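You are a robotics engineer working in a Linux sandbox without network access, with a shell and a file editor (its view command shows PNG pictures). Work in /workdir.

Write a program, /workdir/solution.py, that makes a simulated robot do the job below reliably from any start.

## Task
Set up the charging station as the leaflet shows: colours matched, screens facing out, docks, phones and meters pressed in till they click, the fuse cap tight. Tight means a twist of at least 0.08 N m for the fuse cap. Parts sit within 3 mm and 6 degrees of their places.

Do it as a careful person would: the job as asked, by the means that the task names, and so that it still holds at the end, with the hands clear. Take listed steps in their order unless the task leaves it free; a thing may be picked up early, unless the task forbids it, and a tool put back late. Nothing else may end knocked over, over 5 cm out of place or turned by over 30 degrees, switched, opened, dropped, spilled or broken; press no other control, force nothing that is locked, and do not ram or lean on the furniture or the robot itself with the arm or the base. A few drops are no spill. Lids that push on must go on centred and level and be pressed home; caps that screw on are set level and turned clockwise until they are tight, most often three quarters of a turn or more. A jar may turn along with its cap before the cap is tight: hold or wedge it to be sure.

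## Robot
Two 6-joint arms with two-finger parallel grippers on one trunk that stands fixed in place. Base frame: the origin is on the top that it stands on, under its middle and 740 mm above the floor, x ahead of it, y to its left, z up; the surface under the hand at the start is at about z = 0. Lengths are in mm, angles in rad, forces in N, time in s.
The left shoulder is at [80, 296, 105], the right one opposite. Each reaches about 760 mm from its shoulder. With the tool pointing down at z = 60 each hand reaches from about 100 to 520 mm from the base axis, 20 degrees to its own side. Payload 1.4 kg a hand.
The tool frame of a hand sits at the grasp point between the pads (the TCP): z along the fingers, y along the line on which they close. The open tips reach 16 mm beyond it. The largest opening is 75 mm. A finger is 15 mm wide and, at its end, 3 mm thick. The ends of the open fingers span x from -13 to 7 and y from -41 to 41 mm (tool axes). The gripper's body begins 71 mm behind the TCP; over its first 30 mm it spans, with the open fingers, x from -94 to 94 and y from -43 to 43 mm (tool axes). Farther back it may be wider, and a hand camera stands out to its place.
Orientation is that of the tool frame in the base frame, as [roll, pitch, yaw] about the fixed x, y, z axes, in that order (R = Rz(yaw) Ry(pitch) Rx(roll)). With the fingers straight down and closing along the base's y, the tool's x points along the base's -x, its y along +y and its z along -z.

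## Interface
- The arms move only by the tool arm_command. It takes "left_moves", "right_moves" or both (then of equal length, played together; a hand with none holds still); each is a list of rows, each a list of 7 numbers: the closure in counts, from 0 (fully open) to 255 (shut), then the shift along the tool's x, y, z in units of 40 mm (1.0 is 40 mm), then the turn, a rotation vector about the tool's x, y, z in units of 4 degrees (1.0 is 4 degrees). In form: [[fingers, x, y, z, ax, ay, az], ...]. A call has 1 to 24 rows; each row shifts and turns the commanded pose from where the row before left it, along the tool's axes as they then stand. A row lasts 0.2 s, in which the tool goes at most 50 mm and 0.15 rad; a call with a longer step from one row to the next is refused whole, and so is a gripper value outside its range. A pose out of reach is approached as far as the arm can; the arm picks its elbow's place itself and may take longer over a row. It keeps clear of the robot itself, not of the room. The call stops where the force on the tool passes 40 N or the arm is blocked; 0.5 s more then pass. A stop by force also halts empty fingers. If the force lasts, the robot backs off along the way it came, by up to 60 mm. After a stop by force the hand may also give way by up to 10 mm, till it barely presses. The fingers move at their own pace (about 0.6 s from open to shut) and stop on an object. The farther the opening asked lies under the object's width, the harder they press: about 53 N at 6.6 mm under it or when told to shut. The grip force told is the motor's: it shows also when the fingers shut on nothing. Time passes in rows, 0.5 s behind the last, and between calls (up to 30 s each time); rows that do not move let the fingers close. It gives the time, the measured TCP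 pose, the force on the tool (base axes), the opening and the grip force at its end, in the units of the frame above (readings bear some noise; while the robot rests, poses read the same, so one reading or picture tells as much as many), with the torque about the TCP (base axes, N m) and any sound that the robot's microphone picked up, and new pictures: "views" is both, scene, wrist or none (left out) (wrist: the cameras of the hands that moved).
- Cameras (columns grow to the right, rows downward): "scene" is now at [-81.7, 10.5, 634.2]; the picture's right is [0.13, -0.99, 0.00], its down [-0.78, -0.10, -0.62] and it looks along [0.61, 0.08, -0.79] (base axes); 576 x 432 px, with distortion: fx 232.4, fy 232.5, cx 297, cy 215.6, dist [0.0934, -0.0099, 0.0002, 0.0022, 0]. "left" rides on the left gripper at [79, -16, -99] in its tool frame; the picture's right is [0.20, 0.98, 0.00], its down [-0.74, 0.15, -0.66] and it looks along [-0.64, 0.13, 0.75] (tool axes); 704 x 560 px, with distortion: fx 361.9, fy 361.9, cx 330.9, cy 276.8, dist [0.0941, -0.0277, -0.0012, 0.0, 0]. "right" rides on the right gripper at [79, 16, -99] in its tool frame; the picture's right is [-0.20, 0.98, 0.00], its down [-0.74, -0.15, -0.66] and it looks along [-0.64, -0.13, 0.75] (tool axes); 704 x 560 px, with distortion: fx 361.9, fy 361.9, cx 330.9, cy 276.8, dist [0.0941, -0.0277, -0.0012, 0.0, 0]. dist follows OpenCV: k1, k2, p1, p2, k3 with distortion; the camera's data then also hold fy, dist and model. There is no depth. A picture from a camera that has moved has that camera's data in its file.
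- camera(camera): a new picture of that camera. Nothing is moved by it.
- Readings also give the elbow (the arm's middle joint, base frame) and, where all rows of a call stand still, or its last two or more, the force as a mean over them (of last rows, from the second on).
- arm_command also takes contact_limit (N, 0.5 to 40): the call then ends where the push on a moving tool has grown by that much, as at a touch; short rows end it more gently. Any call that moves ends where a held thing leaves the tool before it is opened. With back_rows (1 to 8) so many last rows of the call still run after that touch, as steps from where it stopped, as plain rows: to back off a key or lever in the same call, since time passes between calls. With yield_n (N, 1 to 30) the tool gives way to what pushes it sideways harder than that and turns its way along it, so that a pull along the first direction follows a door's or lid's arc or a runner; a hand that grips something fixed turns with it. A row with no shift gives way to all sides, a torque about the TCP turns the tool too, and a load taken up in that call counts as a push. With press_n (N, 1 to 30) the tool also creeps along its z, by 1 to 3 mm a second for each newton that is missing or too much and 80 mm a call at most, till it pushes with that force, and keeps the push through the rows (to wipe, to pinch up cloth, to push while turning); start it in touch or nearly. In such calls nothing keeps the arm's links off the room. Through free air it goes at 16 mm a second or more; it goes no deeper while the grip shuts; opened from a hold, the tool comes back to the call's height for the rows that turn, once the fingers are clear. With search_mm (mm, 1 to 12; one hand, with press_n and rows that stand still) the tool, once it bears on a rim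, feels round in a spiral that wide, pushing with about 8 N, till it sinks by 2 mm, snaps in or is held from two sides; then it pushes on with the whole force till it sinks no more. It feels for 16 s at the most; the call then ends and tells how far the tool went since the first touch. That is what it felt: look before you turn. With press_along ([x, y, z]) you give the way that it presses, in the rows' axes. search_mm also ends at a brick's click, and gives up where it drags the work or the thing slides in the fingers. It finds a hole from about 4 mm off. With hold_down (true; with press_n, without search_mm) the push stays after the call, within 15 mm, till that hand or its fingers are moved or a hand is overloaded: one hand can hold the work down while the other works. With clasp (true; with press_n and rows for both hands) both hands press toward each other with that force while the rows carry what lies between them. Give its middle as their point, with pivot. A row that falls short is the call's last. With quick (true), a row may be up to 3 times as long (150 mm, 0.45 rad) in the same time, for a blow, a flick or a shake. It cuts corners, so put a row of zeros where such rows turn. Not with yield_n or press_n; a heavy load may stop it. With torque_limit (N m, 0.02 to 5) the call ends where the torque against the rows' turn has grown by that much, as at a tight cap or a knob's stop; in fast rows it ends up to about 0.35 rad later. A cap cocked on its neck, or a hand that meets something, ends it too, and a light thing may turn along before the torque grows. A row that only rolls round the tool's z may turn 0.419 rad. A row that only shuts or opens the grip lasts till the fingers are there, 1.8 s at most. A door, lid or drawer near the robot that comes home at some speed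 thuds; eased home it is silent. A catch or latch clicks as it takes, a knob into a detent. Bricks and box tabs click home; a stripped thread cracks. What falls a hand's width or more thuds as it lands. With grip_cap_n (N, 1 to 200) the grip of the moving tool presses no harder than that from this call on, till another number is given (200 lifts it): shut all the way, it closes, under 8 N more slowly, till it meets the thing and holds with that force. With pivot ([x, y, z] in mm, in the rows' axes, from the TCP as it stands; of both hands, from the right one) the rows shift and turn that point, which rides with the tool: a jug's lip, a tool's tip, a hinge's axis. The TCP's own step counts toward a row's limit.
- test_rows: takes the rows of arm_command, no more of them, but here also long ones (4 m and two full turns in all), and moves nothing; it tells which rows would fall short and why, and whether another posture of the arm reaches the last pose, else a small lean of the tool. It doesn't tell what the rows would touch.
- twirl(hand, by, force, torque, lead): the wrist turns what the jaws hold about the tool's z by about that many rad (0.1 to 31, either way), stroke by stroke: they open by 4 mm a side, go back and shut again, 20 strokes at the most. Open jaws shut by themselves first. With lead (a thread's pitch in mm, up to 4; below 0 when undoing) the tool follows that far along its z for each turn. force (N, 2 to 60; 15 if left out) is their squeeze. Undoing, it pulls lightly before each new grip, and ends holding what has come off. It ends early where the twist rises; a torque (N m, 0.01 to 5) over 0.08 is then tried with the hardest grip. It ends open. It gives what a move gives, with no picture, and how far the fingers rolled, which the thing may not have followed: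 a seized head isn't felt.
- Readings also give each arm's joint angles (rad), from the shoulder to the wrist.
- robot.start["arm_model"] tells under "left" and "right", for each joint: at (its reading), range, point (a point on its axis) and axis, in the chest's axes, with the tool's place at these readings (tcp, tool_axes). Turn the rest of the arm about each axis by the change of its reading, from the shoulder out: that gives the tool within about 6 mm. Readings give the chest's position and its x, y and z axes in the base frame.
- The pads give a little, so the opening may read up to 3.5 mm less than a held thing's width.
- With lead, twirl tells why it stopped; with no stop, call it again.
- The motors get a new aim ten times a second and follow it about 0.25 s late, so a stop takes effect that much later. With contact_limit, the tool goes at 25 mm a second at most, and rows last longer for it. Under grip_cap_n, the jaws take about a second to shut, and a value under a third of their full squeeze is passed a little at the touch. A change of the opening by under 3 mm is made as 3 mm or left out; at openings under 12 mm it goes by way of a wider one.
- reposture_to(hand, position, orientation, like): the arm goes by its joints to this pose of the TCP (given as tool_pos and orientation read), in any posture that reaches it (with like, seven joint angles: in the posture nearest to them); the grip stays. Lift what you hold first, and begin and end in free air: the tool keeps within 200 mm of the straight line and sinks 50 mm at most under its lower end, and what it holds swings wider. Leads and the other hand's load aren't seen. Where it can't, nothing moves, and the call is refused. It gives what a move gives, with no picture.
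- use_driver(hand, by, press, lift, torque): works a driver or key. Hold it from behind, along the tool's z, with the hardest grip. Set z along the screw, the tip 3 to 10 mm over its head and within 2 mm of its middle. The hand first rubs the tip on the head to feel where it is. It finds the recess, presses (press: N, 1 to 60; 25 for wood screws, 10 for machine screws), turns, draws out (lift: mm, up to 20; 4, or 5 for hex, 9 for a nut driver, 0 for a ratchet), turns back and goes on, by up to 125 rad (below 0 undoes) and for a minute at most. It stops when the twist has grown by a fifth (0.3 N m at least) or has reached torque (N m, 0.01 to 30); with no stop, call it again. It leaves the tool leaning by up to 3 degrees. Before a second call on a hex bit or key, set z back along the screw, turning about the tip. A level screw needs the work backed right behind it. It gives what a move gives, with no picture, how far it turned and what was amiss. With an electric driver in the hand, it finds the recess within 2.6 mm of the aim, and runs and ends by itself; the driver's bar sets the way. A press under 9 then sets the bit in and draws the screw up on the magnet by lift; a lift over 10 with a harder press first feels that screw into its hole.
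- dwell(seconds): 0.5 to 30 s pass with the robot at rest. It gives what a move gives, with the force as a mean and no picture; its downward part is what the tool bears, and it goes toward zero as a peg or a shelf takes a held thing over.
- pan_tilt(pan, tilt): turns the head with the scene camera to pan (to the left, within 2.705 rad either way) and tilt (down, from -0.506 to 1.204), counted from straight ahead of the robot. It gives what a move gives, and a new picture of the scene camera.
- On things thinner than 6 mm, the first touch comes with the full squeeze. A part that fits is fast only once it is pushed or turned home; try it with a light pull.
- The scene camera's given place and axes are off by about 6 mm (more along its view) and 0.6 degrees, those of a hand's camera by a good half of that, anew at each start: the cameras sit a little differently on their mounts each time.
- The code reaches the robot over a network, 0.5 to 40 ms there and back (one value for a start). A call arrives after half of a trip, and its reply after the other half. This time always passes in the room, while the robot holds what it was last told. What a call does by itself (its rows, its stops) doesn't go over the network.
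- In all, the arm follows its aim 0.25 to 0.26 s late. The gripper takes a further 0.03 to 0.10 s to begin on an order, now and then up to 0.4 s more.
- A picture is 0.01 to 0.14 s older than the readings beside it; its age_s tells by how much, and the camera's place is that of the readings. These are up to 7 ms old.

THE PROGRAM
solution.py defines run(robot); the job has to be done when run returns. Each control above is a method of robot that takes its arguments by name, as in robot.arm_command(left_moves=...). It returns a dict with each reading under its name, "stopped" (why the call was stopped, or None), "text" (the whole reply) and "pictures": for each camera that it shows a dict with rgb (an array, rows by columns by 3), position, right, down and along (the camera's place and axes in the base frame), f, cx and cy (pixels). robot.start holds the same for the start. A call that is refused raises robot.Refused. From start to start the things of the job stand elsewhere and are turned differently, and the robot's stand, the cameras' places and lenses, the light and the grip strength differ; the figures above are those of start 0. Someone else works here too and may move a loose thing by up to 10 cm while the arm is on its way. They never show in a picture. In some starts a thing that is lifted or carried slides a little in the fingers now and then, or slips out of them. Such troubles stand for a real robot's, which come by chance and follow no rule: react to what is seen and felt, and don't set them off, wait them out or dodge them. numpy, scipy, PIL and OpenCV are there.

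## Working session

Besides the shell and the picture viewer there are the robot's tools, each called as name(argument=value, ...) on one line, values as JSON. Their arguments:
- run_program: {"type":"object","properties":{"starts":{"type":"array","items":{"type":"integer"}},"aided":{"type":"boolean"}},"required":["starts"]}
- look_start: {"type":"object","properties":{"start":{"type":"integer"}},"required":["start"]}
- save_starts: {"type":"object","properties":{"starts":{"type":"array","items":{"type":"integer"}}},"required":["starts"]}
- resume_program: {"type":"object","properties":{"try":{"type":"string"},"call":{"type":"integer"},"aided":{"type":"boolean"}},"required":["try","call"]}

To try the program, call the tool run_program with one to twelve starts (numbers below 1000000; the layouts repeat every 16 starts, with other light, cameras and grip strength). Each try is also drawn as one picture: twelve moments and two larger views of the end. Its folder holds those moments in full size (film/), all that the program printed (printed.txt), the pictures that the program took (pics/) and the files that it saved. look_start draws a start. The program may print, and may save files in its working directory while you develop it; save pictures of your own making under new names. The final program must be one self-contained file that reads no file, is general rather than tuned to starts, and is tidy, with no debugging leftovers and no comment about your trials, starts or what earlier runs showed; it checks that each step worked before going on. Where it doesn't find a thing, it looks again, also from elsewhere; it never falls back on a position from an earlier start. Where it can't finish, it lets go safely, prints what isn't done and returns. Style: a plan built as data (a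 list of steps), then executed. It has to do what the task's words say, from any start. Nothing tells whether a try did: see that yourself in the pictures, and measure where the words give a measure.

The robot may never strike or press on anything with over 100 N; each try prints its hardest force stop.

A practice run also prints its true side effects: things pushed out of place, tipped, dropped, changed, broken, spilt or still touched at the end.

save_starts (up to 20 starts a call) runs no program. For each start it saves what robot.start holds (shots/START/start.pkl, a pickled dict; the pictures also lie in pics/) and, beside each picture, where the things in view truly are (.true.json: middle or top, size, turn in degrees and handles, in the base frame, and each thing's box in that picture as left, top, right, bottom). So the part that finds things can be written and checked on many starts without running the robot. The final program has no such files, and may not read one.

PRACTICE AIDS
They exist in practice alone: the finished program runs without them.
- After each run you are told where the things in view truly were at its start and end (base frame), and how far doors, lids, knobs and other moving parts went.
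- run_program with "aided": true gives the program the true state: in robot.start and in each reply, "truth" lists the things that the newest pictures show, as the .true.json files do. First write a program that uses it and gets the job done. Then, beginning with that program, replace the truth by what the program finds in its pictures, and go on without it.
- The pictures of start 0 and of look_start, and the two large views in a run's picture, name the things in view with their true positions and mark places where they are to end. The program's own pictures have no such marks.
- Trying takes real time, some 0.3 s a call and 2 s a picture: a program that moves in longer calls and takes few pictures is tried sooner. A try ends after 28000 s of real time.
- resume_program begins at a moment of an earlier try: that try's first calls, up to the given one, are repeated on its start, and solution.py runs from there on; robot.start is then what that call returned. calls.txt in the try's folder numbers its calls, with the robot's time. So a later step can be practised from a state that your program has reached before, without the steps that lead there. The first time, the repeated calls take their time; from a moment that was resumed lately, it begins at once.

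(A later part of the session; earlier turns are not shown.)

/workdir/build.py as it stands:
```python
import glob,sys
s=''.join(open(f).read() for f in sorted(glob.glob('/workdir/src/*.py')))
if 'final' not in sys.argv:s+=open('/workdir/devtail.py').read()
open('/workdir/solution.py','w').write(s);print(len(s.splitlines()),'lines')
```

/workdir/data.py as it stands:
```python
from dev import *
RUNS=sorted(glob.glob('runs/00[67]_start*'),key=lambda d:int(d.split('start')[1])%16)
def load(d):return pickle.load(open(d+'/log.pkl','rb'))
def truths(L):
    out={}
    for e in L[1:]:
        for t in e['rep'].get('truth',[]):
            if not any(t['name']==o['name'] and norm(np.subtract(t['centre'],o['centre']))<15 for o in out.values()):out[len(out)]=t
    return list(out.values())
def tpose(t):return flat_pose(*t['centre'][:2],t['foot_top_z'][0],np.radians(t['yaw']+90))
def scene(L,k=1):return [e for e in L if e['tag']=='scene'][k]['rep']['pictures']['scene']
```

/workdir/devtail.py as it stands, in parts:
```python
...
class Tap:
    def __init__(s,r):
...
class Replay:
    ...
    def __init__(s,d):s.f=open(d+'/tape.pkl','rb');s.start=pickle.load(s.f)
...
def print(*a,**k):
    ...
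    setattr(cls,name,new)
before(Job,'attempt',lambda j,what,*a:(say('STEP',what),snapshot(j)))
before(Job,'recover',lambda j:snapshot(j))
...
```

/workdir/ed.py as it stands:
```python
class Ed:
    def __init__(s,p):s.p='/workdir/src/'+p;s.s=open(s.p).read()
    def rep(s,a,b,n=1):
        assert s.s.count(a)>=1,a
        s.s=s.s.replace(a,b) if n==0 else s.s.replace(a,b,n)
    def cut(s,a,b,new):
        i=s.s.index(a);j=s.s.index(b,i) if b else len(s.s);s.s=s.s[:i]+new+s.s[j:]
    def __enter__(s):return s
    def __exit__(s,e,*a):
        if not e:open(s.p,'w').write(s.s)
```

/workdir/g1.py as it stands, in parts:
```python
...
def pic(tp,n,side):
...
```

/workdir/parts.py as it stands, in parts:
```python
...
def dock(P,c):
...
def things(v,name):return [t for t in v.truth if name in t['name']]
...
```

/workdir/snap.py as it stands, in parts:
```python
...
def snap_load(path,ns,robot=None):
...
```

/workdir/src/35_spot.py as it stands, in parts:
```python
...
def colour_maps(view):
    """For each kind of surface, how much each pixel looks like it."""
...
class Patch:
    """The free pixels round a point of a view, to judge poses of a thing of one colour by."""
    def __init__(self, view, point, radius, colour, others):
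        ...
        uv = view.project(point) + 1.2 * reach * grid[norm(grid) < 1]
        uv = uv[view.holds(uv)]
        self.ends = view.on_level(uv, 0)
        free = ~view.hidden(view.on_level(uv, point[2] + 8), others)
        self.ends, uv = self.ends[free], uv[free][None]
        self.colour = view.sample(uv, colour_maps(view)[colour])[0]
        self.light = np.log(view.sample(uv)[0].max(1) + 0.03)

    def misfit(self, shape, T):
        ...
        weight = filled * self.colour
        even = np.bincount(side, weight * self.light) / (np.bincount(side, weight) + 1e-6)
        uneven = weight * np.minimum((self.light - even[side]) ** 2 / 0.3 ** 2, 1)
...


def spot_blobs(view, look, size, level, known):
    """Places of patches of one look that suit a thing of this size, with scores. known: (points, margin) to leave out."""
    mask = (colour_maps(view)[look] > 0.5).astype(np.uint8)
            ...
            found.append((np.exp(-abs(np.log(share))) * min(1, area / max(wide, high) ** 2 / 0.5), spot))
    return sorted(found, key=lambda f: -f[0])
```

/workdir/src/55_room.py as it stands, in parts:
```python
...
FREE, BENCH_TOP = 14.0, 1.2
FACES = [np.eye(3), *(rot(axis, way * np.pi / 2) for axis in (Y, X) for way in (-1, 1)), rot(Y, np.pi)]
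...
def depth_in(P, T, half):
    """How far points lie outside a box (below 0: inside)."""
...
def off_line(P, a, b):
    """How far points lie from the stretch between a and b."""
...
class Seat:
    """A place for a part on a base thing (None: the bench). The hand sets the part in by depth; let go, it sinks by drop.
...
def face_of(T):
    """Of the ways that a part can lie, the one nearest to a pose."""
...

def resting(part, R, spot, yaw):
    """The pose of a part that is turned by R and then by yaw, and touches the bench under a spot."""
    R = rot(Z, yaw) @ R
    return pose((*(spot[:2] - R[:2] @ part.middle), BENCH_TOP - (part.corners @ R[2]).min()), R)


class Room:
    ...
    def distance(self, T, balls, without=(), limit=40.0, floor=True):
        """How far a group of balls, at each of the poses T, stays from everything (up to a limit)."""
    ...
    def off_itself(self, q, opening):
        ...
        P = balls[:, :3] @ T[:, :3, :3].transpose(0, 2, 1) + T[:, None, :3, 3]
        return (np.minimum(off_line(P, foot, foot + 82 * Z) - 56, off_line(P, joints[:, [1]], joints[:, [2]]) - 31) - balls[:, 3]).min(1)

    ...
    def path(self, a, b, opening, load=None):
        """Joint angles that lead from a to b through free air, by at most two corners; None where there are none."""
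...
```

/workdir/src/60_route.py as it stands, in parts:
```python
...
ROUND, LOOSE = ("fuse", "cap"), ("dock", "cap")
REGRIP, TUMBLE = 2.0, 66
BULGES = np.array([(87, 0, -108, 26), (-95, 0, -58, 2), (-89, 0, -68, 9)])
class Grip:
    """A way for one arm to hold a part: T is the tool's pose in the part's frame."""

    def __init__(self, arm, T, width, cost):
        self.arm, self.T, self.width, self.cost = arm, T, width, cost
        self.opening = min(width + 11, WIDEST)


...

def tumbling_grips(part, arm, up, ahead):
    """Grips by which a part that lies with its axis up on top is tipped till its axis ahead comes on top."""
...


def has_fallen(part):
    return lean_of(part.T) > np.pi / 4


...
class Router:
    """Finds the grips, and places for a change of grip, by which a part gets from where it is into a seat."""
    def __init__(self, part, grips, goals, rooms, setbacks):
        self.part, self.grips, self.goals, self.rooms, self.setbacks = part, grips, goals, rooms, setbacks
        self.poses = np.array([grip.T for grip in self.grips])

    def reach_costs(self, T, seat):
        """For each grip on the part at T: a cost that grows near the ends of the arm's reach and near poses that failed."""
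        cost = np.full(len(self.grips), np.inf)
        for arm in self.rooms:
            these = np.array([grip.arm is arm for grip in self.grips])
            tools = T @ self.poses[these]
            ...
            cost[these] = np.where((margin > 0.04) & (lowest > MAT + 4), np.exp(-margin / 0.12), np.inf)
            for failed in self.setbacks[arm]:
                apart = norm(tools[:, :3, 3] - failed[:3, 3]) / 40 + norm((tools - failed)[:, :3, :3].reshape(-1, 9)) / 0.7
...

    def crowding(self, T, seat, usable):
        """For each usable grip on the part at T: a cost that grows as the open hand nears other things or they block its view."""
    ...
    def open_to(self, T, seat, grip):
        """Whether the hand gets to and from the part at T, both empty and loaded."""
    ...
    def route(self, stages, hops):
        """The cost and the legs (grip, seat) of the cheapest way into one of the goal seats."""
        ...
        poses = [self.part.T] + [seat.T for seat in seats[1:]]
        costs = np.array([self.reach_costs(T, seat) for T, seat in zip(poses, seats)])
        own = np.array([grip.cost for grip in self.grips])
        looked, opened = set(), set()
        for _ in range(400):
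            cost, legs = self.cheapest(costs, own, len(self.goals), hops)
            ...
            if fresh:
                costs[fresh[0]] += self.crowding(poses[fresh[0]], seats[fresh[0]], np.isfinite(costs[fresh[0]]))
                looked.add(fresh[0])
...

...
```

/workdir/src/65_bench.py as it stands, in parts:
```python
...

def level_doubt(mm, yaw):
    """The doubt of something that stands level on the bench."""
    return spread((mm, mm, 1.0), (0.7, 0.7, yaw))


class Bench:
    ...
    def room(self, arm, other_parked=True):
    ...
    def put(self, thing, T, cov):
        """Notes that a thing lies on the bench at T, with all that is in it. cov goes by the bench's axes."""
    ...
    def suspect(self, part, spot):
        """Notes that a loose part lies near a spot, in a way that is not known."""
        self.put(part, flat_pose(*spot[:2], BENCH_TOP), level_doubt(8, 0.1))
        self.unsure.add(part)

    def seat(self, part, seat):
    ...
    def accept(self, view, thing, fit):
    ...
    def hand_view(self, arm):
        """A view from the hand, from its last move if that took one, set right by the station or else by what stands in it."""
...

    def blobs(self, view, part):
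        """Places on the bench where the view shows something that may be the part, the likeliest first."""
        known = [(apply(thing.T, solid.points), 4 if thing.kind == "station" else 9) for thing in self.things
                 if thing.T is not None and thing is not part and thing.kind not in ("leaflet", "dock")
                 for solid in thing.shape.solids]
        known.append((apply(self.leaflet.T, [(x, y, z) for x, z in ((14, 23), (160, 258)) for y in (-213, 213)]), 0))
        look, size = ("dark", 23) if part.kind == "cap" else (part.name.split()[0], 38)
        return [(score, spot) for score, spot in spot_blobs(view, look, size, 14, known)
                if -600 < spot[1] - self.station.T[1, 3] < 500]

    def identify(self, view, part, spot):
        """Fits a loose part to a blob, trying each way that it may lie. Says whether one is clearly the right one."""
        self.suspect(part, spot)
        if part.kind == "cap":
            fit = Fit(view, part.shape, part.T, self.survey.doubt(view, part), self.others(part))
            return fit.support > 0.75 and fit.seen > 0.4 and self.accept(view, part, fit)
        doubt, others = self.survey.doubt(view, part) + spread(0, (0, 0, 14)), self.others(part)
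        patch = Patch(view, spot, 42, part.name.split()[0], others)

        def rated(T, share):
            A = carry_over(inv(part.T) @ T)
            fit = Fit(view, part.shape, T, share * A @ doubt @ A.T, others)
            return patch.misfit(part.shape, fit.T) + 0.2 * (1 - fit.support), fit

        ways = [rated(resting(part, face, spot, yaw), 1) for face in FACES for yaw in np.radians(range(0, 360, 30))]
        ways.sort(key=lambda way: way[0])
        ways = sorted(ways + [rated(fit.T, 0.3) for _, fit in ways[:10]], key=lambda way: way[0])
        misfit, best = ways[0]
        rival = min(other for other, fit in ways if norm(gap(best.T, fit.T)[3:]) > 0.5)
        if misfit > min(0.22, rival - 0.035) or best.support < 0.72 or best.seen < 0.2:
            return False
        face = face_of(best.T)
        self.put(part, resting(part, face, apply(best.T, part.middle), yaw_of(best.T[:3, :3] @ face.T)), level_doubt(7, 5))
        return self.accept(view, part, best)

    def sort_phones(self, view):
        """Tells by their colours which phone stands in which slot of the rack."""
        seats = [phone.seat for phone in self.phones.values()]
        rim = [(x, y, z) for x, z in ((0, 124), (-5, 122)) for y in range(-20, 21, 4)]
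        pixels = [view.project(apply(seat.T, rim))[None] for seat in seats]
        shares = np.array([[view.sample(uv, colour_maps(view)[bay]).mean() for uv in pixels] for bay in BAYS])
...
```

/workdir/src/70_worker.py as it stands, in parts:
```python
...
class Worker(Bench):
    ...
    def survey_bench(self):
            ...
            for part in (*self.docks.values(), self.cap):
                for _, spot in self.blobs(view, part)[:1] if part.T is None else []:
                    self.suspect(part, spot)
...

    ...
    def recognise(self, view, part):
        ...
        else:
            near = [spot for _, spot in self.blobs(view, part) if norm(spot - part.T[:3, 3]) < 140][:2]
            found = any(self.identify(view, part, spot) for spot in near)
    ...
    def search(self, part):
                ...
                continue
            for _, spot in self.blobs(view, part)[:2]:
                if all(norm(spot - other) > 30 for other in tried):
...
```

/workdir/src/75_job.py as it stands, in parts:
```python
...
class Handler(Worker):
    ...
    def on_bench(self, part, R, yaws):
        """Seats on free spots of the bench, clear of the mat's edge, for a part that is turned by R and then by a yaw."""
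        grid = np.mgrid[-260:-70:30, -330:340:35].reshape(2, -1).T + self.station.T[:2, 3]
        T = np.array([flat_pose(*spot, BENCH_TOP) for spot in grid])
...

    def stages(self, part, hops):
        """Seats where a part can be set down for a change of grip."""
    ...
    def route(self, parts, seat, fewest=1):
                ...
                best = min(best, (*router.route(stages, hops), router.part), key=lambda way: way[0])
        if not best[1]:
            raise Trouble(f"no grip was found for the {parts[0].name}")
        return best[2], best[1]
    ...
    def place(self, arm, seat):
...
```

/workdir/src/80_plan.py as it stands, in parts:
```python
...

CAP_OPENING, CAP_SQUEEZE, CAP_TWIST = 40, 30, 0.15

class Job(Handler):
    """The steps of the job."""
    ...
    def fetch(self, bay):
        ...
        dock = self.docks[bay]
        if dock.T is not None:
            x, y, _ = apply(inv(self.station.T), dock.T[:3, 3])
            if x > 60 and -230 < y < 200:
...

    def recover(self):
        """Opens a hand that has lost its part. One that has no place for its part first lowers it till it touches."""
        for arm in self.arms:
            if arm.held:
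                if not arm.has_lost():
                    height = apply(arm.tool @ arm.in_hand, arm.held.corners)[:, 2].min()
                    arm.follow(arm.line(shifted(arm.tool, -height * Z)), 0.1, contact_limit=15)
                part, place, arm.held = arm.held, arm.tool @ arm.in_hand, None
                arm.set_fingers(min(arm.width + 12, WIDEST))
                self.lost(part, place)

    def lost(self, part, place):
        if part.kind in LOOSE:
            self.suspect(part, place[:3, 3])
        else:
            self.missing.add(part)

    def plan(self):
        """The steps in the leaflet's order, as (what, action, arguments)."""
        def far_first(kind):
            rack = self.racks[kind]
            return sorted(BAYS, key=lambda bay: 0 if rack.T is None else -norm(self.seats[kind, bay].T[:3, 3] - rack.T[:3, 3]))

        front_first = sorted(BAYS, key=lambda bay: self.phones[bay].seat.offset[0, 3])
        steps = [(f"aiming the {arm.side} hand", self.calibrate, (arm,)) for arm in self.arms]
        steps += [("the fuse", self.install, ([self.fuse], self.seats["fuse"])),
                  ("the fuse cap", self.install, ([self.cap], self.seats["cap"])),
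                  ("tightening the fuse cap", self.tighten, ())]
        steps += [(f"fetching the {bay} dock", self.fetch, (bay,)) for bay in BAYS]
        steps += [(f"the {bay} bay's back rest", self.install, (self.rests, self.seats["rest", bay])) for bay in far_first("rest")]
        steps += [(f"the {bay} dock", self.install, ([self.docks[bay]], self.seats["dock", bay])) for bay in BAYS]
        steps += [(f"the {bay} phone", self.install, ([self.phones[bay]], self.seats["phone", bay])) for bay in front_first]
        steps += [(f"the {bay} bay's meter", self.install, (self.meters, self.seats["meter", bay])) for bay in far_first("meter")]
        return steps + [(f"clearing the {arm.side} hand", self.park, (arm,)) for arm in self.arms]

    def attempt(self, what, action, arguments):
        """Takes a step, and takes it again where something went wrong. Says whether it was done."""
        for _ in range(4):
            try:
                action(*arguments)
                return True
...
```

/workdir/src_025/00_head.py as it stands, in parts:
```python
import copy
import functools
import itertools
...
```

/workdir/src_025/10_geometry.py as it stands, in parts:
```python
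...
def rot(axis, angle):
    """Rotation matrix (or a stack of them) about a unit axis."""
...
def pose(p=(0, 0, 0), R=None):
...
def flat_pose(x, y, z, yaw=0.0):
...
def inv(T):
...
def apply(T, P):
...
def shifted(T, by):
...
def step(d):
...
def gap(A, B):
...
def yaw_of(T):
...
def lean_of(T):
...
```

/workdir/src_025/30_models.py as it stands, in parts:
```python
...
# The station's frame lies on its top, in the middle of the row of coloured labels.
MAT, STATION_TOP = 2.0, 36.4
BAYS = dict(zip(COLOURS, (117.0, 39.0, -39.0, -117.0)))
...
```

View /workdir/v/a.png

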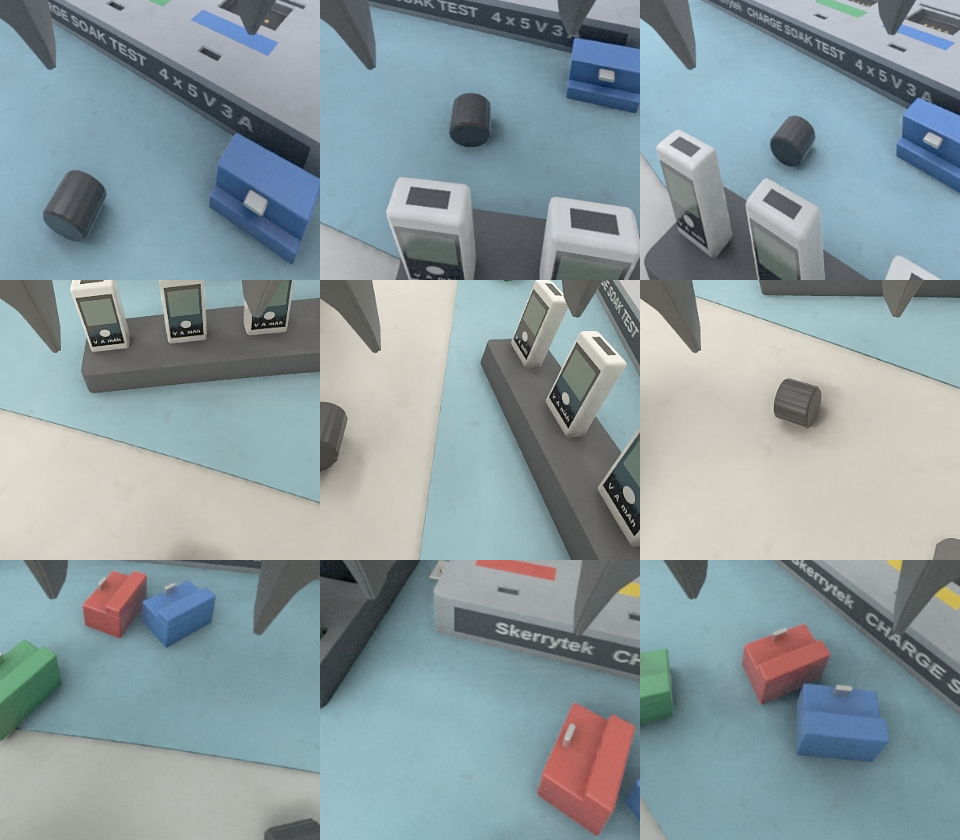

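```bash
cd /workdir && cat > /tmp/e.py <<'E'
import sys;sys.path.insert(0,'/workdir')
from ed import Ed
with Ed('35_spot.py') as e:
    e.rep("""        uv = uv[view.holds(uv)]
        self.ends = view.on_level(uv, 0)
        free = ~view.hidden(view.on_level(uv, point[2] + 8), others)
        self.ends, uv = self.ends[free], uv[free][None]
        self.colour = view.sample(uv, colour_maps(view)[colour])[0]
        self.light = np.log(view.sample(uv)[0].max(1) + 0.03)
""","""        free = view.holds(uv) & ~view.hidden(view.on_level(uv, point[2] + 8), others)
        self.ends = view.on_level(uv[free], -10)
        self.colour = view.sample(uv[None], colour_maps(view)[colour])[0, free]
        self.light = np.log(view.sample(uv[None])[0, free].max(1) + 0.03)
""")
    e.rep("""        even = np.bincount(side, weight * self.light) / (np.bincount(side, weight) + 1e-6)""",
          """        even = np.bincount(side, weight * self.light, 6) / (np.bincount(side, weight, 6) + 1e-6)""")
with Ed('55_room.py') as e:
    e.rep('''def resting(part, R, spot, yaw):
    """The pose of a part that is turned by R and then by yaw, and touches the bench under a spot."""''',
    '''def resting(part, R, spot, yaw):
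    """The pose of a part that is turned by R and then by yaw, and touches the ground at a spot."""''')
    e.rep("pose((*(spot[:2] - R[:2] @ part.middle), BENCH_TOP - (part.corners @ R[2]).min()), R)","pose(spot - np.r_[R[:2] @ part.middle, (part.corners @ R[2]).min()], R)")
    e.rep("foot + 82 * Z) - 56, off_line(P, joints[:, [1]], joints[:, [2]]) - 31)","foot + 82 * Z) - 61, off_line(P, joints[:, [1]], joints[:, [2]]) - 34)")
with Ed('60_route.py') as e:
    e.rep("""    def __init__(self, arm, T, width, cost):
        self.arm, self.T, self.width, self.cost = arm, T, width, cost
        self.opening = min(width + 11, WIDEST)
""","""    def __init__(self, arm, T, width, cost, play=11):
        self.arm, self.T, self.width, self.cost = arm, T, width, cost
        self.opening = min(width + play, WIDEST)
""")
    e.cut("def tumbling_grips(","def has_fallen(",'''def side_grips(part, arm, up, ahead, leans, offset, play=11):
    """Grips on a part that lies with its axis up on top, leaning toward its axis ahead. offset: the pinch from its middle."""
    axis = np.cross(ahead, up)
    grips = []
    for lean, across in itertools.product(leans, (axis, -axis)):
        along = -rot(axis, -np.radians(lean)) @ up
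        T = pose(part.middle + offset, np.c_[np.cross(across, along), across, along]) @ pose(-PINCH)
        cost = ((lean - np.mean(leans)) / 40) ** 2 + norm(offset) / 10
        grips.append(Grip(arm, T, np.ptp(part.corners @ axis), cost, play))
    return grips


def tumbling_grips(part, arm, up, ahead):
    return side_grips(part, arm, up, ahead, range(-15, 48, 3), 5 * up + 4 * ahead)


def narrow_grips(part, arm, up):
    """Grips of all sorts, hardly opened, to get a part out of a tight spot."""
    return [grip for ahead in np.eye(3)[abs(up) < 0.5] for high, aside in itertools.product((5, 11), (-8, 0, 8))
            for grip in side_grips(part, arm, up, ahead, range(-40, 41, 8), high * up + aside * ahead, 7)]


''')
    e.rep('''def has_fallen(part):''','''def has_fallen(part):''')
    e.cut("        cost = np.full(len(self.grips), np.inf)\n        for arm in self.rooms:\n","            for failed in self.setbacks[arm]:",'''        cost, placed = np.full(len(self.grips), np.inf), T @ self.poses
        lowest = (placed[:, 2, :3] @ BULGES[:, :3].T + placed[:, 2, 3:] - BULGES[:, 3]).min(1)
        for arm, own in self.owned.items():
            these = own & (lowest > MAT + 4)
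            if not these.any():
                continue
            tools, raised = placed[these], placed[these]
            raised[:, 2, 3] += seat.depth + 15
            margin = arm.solve(np.r_[tools, raised])[1].reshape(2, -1).min(0)
            cost[these] = np.where(margin > 0.04, np.exp(-margin.clip(0) / 0.12), np.inf)
''')
    e.rep("""        self.poses = np.array([grip.T for grip in self.grips])
""","""        self.poses = np.array([grip.T for grip in grips])
        self.owned = {arm: np.array([grip.arm is arm for grip in grips]) for arm in rooms}
""")
with Ed('65_bench.py') as e:
    e.rep('''def level_doubt(mm, yaw):
    """The doubt of something that stands level on the bench."""
    return spread((mm, mm, 1.0), (0.7, 0.7, yaw))
''','''def level_doubt(mm, yaw, lean=0.7):
    """The doubt of something that stands about level on the bench."""
    return spread((mm, mm, 0.7 + lean / 2), (lean, lean, yaw))
''')
    e.rep("""        self.put(part, flat_pose(*spot[:2], BENCH_TOP), level_doubt(8, 0.1))
        self.unsure.add(part)
""","""        self.put(part, flat_pose(*spot), level_doubt(8, 0.1, 1.5))
        self.unsure.add(part)
""")
    e.cut("    def blobs(self, view, part):","    def sort_phones(",'''    def blobs(self, view, part):
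        """Spots on the bench, then on the station, where the view shows something that may be the part, the likeliest first."""
        known = [(apply(thing.T, solid.points), 9) for thing in self.things[2:]
                 if thing.T is not None and thing is not part and thing.kind != "dock" for solid in thing.shape.solids]
        known.append((apply(self.leaflet.T, [(x, y, z) for x, z in ((14, 23), (160, 258)) for y in (-213, 213)]), 0))
        station = [(apply(self.station.T, solid.points), 4) for solid in STATION.solids]
        look, size = ("dark", 23) if part.kind == "cap" else (part.name.split()[0], 38)
        spots = [spot - 13 * Z for spot in spot_blobs(view, look, size, BENCH_TOP + 13, known + station)
                 if -600 < spot[1] - self.station.T[1, 3] < 500]
        if part.kind == "dock":
            label = apply(self.station.T, [(x, BAYS[look] + y, 0) for x in (-7, 7) for y in (-27, 27)])
            spots += [spot - 13 * Z for spot in spot_blobs(view, look, size, STATION_TOP + 13, known + [(label, 3)])
                      if depth_in(apply(inv(self.station.T), spot), *self.station.blocks[0]) < 25]
        return spots

    def identify(self, view, part, spot):
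        """Fits a loose part to a blob: lying flat on any of its faces or, failing that, propped up on something."""
        self.suspect(part, spot)
        if part.kind == "cap":
            fit = Fit(view, part.shape, part.T, self.survey.doubt(view, part), self.others(part))
            return fit.support > 0.75 and fit.seen > 0.4 and self.accept(view, part, fit)
        for lean in (3, 16):
            fit = self.best_way(view, part, spot, self.survey.doubt(view, part) + level_doubt(0, 14, lean))
            if fit:
                face = face_of(fit.T)
                level = resting(part, face, np.r_[apply(fit.T, part.middle)[:2], spot[2]], yaw_of(fit.T[:3, :3] @ face.T))
                self.put(part, level if lean < 5 else fit.T, level_doubt(7, 5, lean))
                return self.accept(view, part, fit)
        return False

    def best_way(self, view, part, spot, doubt):
        """The fit of the way in which a part lies at a spot, if one way is clearly the right one."""
        others = self.others(part)
        patch = Patch(view, spot + 13 * Z, 42, part.name.split()[0], others)

        def rated(T, share):
            A = carry_over(inv(part.T) @ T)
            fit = Fit(view, part.shape, T, share * A @ doubt @ A.T, others)
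            return patch.misfit(part.shape, fit.T) + 0.2 * (1 - fit.support), fit

        ways = [rated(resting(part, face, spot, yaw), 1) for face in FACES for yaw in np.radians(range(0, 360, 30))]
        ways.sort(key=lambda way: way[0])
        ways = sorted(ways + [rated(fit.T, 0.3) for _, fit in ways[:10]], key=lambda way: way[0])
        misfit, best = ways[0]
        rival = min(other for other, fit in ways if norm(gap(best.T, fit.T)[3:]) > 0.5)
        return best if misfit < min(0.22, rival - 0.035) and best.support > 0.72 and best.seen > 0.2 else None

''')
with Ed('35_spot.py') as e:
    e.rep('"""Places of patches of one look that suit a thing of this size, with scores. known: (points, margin) to leave out."""',
          '"""Places of patches of one look that suit a thing of this size, the best first. known: (points, margin) to leave out."""')
    e.rep("    return sorted(found, key=lambda f: -f[0])","    return [spot for _, spot in sorted(found, key=lambda f: -f[0])]")
with Ed('70_worker.py') as e:
    e.rep("for _, spot in self.blobs(view, part)[:1] if","for spot in self.blobs(view, part)[:1] if")
    e.rep("near = [spot for _, spot in self.blobs(view, part) if","near = [spot for spot in self.blobs(view, part) if")
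    e.rep("for _, spot in self.blobs(view, part)[:2]:","for spot in self.blobs(view, part)[:2]:")
with Ed('75_job.py') as e:
    e.cut("        grid = np.mgrid[-260","    def stages(",'''        grid = np.mgrid[-260:-70:30, -330:340:35, 0:1].reshape(3, -1).T + (*self.station.T[:2, 3], BENCH_TOP)
        T = np.array([pose(spot) for spot in grid])
        space = self.room(self.arms[0]).distance(T, np.array([[0, 0, 40, 0.0]]), [part], 200, floor=False)
        spots = grid[(space > 48) & (abs(grid[:, 0] - self.station.T[0, 3] + 186) > 22) & (grid[:, 0] > 135)]
        return [Seat(None, resting(part, R, spot, yaw)) for spot in spots for yaw in np.radians(yaws)]

''')
    e.rep("""        if not best[1]:
            raise Trouble(f"no grip""","""        for part in parts if not best[1] and parts[0].kind == "dock" else []:
            face = face_of(part.T)
            grips = [grip for arm in self.arms for grip in narrow_grips(part, arm, face[2])]
            best = (*Router(part, grips, self.on_bench(part, face, range(0, 360, 60)), rooms, self.setbacks).route((), 1), part)
        if not best[1]:
            raise Trouble(f"no grip""")
with Ed('80_plan.py') as e:
    e.cut("    def recover(self):",None,'''    def recover(self):
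        """Opens a hand that has lost its part. One that has no place for its part first lowers it till it touches."""
        for arm in self.arms:
            if arm.held:
                part, place, slipped, arm.held = arm.held, arm.tool @ arm.in_hand, arm.has_lost(), None
                if not slipped:
                    height = apply(place, part.corners)[:, 2].min()
                    arm.follow(arm.line(shifted(arm.tool, -height * Z)), 0.1, contact_limit=15)
                arm.set_fingers(min(arm.width + 12, WIDEST))
                self.lost(part, place)

    def lost(self, part, place):
        if part.kind in LOOSE:
            self.suspect(part, np.r_[place[:2, 3], BENCH_TOP])

    def plan(self):
        """The stages in the leaflet's order, each a list of steps that may be taken in any order."""
        def far_first(kind):
            rack = self.racks[kind]
            return sorted(BAYS, key=lambda bay: 0 if rack.T is None else -norm(self.seats[kind, bay].T[:3, 3] - rack.T[:3, 3]))

        front_first = sorted(BAYS, key=lambda bay: self.phones[bay].seat.offset[0, 3])
        return [
            [Step(f"aiming the {arm.side} hand", self.calibrate, (arm,), needed=False) for arm in self.arms],
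            [Step("the fuse", self.install, ([self.fuse], self.seats["fuse"]))],
            [Step("the fuse cap", self.install, ([self.cap], self.seats["cap"]))],
            [Step("tightening the fuse cap", self.tighten, ())],
            [Step(f"fetching the {bay} dock", self.fetch, (bay,), needed=False) for bay in BAYS],
            [Step(f"the {bay} bay's back rest", self.install, (self.rests, self.seats["rest", bay])) for bay in far_first("rest")],
            [Step(f"the {bay} dock", self.install, ([self.docks[bay]], self.seats["dock", bay])) for bay in BAYS],
            [Step(f"the {bay} phone", self.install, ([self.phones[bay]], self.seats["phone", bay])) for bay in front_first],
            [Step(f"the {bay} bay's meter", self.install, (self.meters, self.seats["meter", bay])) for bay in far_first("meter")],
            [Step(f"clearing the {arm.side} hand", self.park, (arm,)) for arm in self.arms],
        ]

    def attempt(self, step):
        """Takes a step, and takes it again where something went wrong. Says whether it was done."""
        for _ in range(3):
            try:
                step.action(*step.arguments)
                return True
            except (Trouble, self.robot.Refused) as trouble:
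                print(f"{step.what}: {trouble}")
                self.recover()
                if isinstance(trouble, Missing):
                    self.missing.add(trouble.part)
        return False

    def work_through(self, steps):
        """Takes the steps of a stage; those that fail get more turns after the others. Gives those that stay undone."""
        for _ in range(3):
            self.missing.clear()
            steps = [step for step in steps if not self.attempt(step) and step.needed]
        return steps


def run(robot):
    job = Job(robot)
    if not job.attempt(Step("surveying the bench", job.survey_bench, ())):
        print("not done: everything")
        return
    undone = [step.what for stage in job.plan() for step in job.work_through(stage)]
    print("not done: " + ", ".join(undone) if undone else "done")
''')
    e.rep("""CAP_OPENING, CAP_SQUEEZE""","""Step = collections.namedtuple("Step", "what action arguments needed", defaults=[True])
CAP_OPENING, CAP_SQUEEZE""")
    e.rep("""        if dock.T is not None:
            x, y, _""","""        if dock.T is not None and dock not in self.missing:
            x, y, _""")
with Ed('00_head.py') as e:
    e.rep("import copy\n","import collections\nimport copy\n")
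E
python /tmp/e.py && sed -i "s/lambda j,what,\*a:(say('STEP',what),snapshot(j))/lambda j,st:(say('STEP',st.what),snapshot(j))/" devtail.py && python build.py && cat > tb2.py <<'E'
from g1 import *
import glob,os
def snap(d,n):
    sn=max(x for x in [int(os.path.basename(p)[:-4]) for p in glob.glob('runs/%s/snap/*.pkl'%d)] if x<=n);return snap_load('runs/%s/snap/%d.pkl'%(d,sn),globals())
def look(d,n,bay,s0=None):
    tp=tape('runs/'+d);j=snap(d,s0 or n)
    for m in n if isinstance(n,range) else [n]:
      if m<len(tp):
       for a in j.arms:
        r=tp[m][2]
        if a.side in r['pictures'] and r[a.side+'_finger_gap']>74:
            a.held=None;a.read(r);a.reply={**r,'pictures':{a.side:pic(tp,m,a.side)}};v=j.hand_view(a);part=j.docks[bay];t0=time.time()
            for spot in j.blobs(v,part)[:2]:
                ok=j.identify(v,part,spot);print(d,m,spot.round(),ok,apply(part.T,part.middle).round(),'lean %.0f'%np.degrees(lean_of(part.T)),'%.0fs'%(time.time()-t0),[(t['centre'],t['tilt']) for t in r.get('truth') or [] if t['name']==part.name])
    return j
if __name__=='__main__':
  for d,n,bay in(('026_start40',230,'yellow'),('026_start47',176,'blue'),('026_start50',30,'red'),('026_start50',161,'blue')):
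    j=snap(d,n);t0=time.time()
    try:_,legs=j.route([j.docks[bay]],j.seats['dock',bay]);g,s=legs[0];print(d,g.arm.side,g.width,g.opening,apply(g.T,PINCH),s.T[:3,3],'%.0fs'%(time.time()-t0))
    except Trouble as e:print(d,e,'%.0fs'%(time.time()-t0))
  look('026_start35',range(31,42),'yellow',30);look('026_start35',range(186,205),'blue',185)
E
timeout 550 python tb2.py
```

```text
2324 lines
026_start40 left 26.5 33.5 [ 5.    0.   13.25] [249.58  65.24  15.2 ] 6sTraceback (most recent call last):
  File "/workdir/tb2.py", line 19, in <module>
    try:_,legs=j.route([j.docks[bay]],j.seats['dock',bay]);g,s=legs[0];print(d,g.arm.side,g.width,g.opening,apply(g.T,PINCH),s.T[:3,3],'%.0fs'%(time.time()-t0))
               ~~~~~~~^^^^^^^^^^^^^^^^^^^^^^^^^^^^^^^^^^^^
  File "/workdir/src/75_job.py", line 70, in route
    best = (*Router(part, grips, self.on_bench(part, face, range(0, 360, 60)), rooms, self.setbacks).route((), 1), part)
             ~~~~~~~~~~~~~~~~~~~~~~~~~~~~~~~~~~~~~~~~~~~~~~~~~~~~~~~~~~~~~~~~~~~~~~~~~~~~~~~~~~~~~~~~~~~~~^^^^^^^
  File "/workdir/src/60_route.py", line 121, in route
    cost, legs = self.cheapest(costs, own, len(self.goals), hops)
                 ~~~~~~~~~~~~~^^^^^^^^^^^^^^^^^^^^^^^^^^^^^^^^^^^
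  File "/workdir/src/60_route.py", line 148, in cheapest
    at, best = 1 + so_far[1:1 + goals].argmin(), so_far[1:1 + goals].min()
                   ~~~~~~~~~~~~~~~~~~~~~~~~~~^^
ValueError: attempt to get argmin of an empty sequence
```

```bash
cd /workdir && cat > /tmp/e.py <<'E'
import sys;sys.path.insert(0,'/workdir')
from ed import Ed
with Ed('75_job.py') as e:
    e.cut("        grid = np.mgrid[-260","        return [Seat(None, resting",'''        grid = np.mgrid[-260:-50:25, -400:410:30, 0:1].reshape(3, -1).T + (*self.station.T[:2, 3], BENCH_TOP)
        grid = grid[(grid[:, 0] > 130) & (abs(grid[:, 1]) < 480)]
        T = np.array([pose(spot) for spot in grid])
        space = self.room(self.arms[0]).distance(T, np.array([[0, 0, 40, 0.0]]), [part], 200, floor=False)
        space -= 12 * (abs(grid[:, 0] - self.station.T[0, 3] - MAT_EDGE) < 22)
        spots = grid[space >= min(48, np.sort(space)[-16])]
        spots = spots[::len(spots) // 60 + 1]
''')
    e.rep('"""Seats on free spots of the bench, clear of the mat\'s edge, for a part that is turned by R and then by a yaw."""',
          '"""Seats on the freest spots of the bench, for a part that is turned by R and then by each of the yaws."""')
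with Ed('30_models.py') as e:
    e.rep("MAT, STATION_TOP = 2.0, 36.4","MAT, MAT_EDGE, STATION_TOP = 2.0, -186.0, 36.4")
E
python /tmp/e.py && python build.py && timeout 550 python tb2.py
```

```text
2327 lines
026_start40 left 26.5 33.5 [ 5.    0.   13.25] [249.58  75.24  15.2 ] 8s
026_start47 no grip was found for the blue dock 13s
026_start50 no grip was found for the red dock 1s
026_start50 left 40.0 47.0 [ 5.    0.   13.25] [289.55 371.84  15.2 ] 26s
026_start35 33 [209.  11.   1.] True [208.   8.  15.] lean 6 3s [([212.0, 5.0, 15.0], 6)]
026_start35 35 [207.  11.   1.] True [207.   8.  15.] lean 4 3s [([212.0, 5.0, 15.0], 6)]
026_start35 39 [208.   7.   1.] True [207.   8.  15.] lean 6 3s [([212.0, 5.0, 15.0], 6)]
026_start35 187 [340. -22.   1.] False [340. -22.  14.] lean 0 4s [([352.0, -12.0, 42.0], 146)]
026_start35 187 [342.  -4.  36.] False [342.  -4.  50.] lean 0 10s [([352.0, -12.0, 42.0], 146)]
026_start35 191 [342.   3.   1.] False [342.   3.  14.] lean 0 4s [([352.0, -12.0, 42.0], 146)]
026_start35 191 [341.  -7.  36.] False [341.  -7.  50.] lean 0 10s [([352.0, -12.0, 42.0], 146)]
026_start35 193 [339.  15.   1.] False [339.  15.  14.] lean 0 5s [([352.0, -12.0, 42.0], 146)]
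026_start35 193 [344. -10.  36.] True [346.  -7.  42.] lean 147 12s [([352.0, -12.0, 42.0], 146)]
026_start35 198 [342.   2.   1.] False [342.   2.  14.] lean 0 4s [([352.0, -12.0, 42.0], 146)]
026_start35 198 [341.  -7.  36.] False [341.  -7.  50.] lean 0 10s [([352.0, -12.0, 42.0], 146)]
026_start35 202 [342. -15.   1.] False [342. -15.  14.] lean 0 4s [([352.0, -12.0, 42.0], 146)]
026_start35 202 [341.  -6.  36.] False [341.  -6.  50.] lean 0 11s [([352.0, -12.0, 42.0], 146)]
026_start35 204 [346. -27.   1.] False [346. -27.  14.] lean 0 4s [([352.0, -12.0, 42.0], 146)]
026_start35 204 [413. -31.   1.] False [413. -31.  14.] lean 0 7s [([352.0, -12.0, 42.0], 146)]
```

```bash
cd /workdir && cat > /tmp/e.py <<'E'
import sys;sys.path.insert(0,'/workdir')
from ed import Ed
with Ed('60_route.py') as e:
    e.rep("REGRIP, TUMBLE = 2.0, 66","REGRIP, UNSEEN, TUMBLE = 2.0, 0.6, 66")
    e.rep("costs = np.array([self.reach_costs(T, seat) for T, seat in zip(poses, seats)])","costs = np.array([self.reach_costs(T, seat) + UNSEEN for T, seat in zip(poses, seats)])")
    e.rep("seats[fresh[0]], np.isfinite(costs[fresh[0]]))","seats[fresh[0]], np.isfinite(costs[fresh[0]])) - UNSEEN")
    e.rep("for _ in range(400):","for _ in range(900):")
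E
python /tmp/e.py && python build.py && cat > tb3.py <<'E'
from tb2 import *
for d,n,bays in(('026_start47',176,('blue','red')),('026_start50',30,('red','yellow')),('026_start50',161,('blue',))):
  for bay in bays:
    j=snap(d,n);t0=time.time();part=j.docks[bay];j.unsure.clear()
    try:_,legs=j.route([part],j.seats['dock',bay]);g,s=legs[0];print(d,bay,g.arm.side,g.width,g.opening,apply(g.T,PINCH),s.T[:3,3],'%.0fs'%(time.time()-t0))
    except Trouble as e:
        print(d,e,'%.0fs'%(time.time()-t0),[(p.name,p.T[:2,3].round(),round(j.survey.sway(p,j.station),1)) for p in j.docks.values()])
        rooms={a:j.room(a) for a in j.arms};R=Router(part,[g for a in j.arms for g in narrow_grips(part,a,face_of(part.T)[2])],[],rooms,j.setbacks)
        c=R.reach_costs(part.T,part.seat);c2=R.crowding(part.T,part.seat,np.isfinite(c));print(np.isfinite(c).sum(),np.isfinite(c2).sum(),sum(R.open_to(part.T,part.seat,g) for g,x in zip(R.grips,c2) if np.isfinite(x)))
E
timeout 550 python tb3.py
```

```text
2327 lines
026_start47 no grip was found for the blue dock 4s [('red dock', array([261., 256.]), np.float64(0.6)), ('yellow dock', array([281., 525.]), np.float64(2.1)), ('green dock', array([190., 297.]), np.float64(0.4)), ('blue dock', array([259., 215.]), np.float64(0.4))]
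200 10 0
026_start47 red left 40 51 [-3.  0. 25.] [395.27 309.33  27.42] 0s
026_start50 no grip was found for the red dock 2s [('red dock', array([280., 312.]), np.float64(0.6)), ('yellow dock', array([312., 297.]), np.float64(11.4)), ('green dock', array([154., 152.]), np.float64(11.4)), ('blue dock', array([ 96., 138.]), np.float64(11.4))]
178 0 0
026_start50 yellow left 40 51 [-3.  0. 25.] [388.89 138.83  27.86] 0s
026_start50 blue right 40.0 51.0 [ 5.    0.   17.25] [ 306.33 -158.15   15.2 ] 2s
```

```bash
cd /workdir && rm exp.py && (python plantest.py 0 1 2 3 4 5 6 7 > /tmp/p1.txt 2>&1 &) ; python plantest.py 8 9 10 11 12 13 14 > /tmp/p2.txt 2>&1; sleep 12; cat /tmp/p1.txt /tmp/p2.txt | grep -c NONE; tail -3 /tmp/p1.txt | cut -c1-250
```

```text
0
fu:r20 ca:r20 re0:r28+l32 re0:r52 re0:r36 re:r28 do:l32 do:l28+l32 do:r20+l32 do:l32+r32 ph:l32 ph:l28 ph:l36 ph:l28 me0:l36 me0:l36 me0:l36 me:r36 6 s
== 7 [408. 193.]
fu:l20 ca:l24 re0:r40+l28 re0:r40+l28 re0:r56 re:r40 do:l24+l32 do:l32 do:l32+l32 do:r20+l32 ph:l28 ph:l28 ph:l32 ph:l32 me0:l32 me0:l32 me0:l36 me:l36 6 s
```

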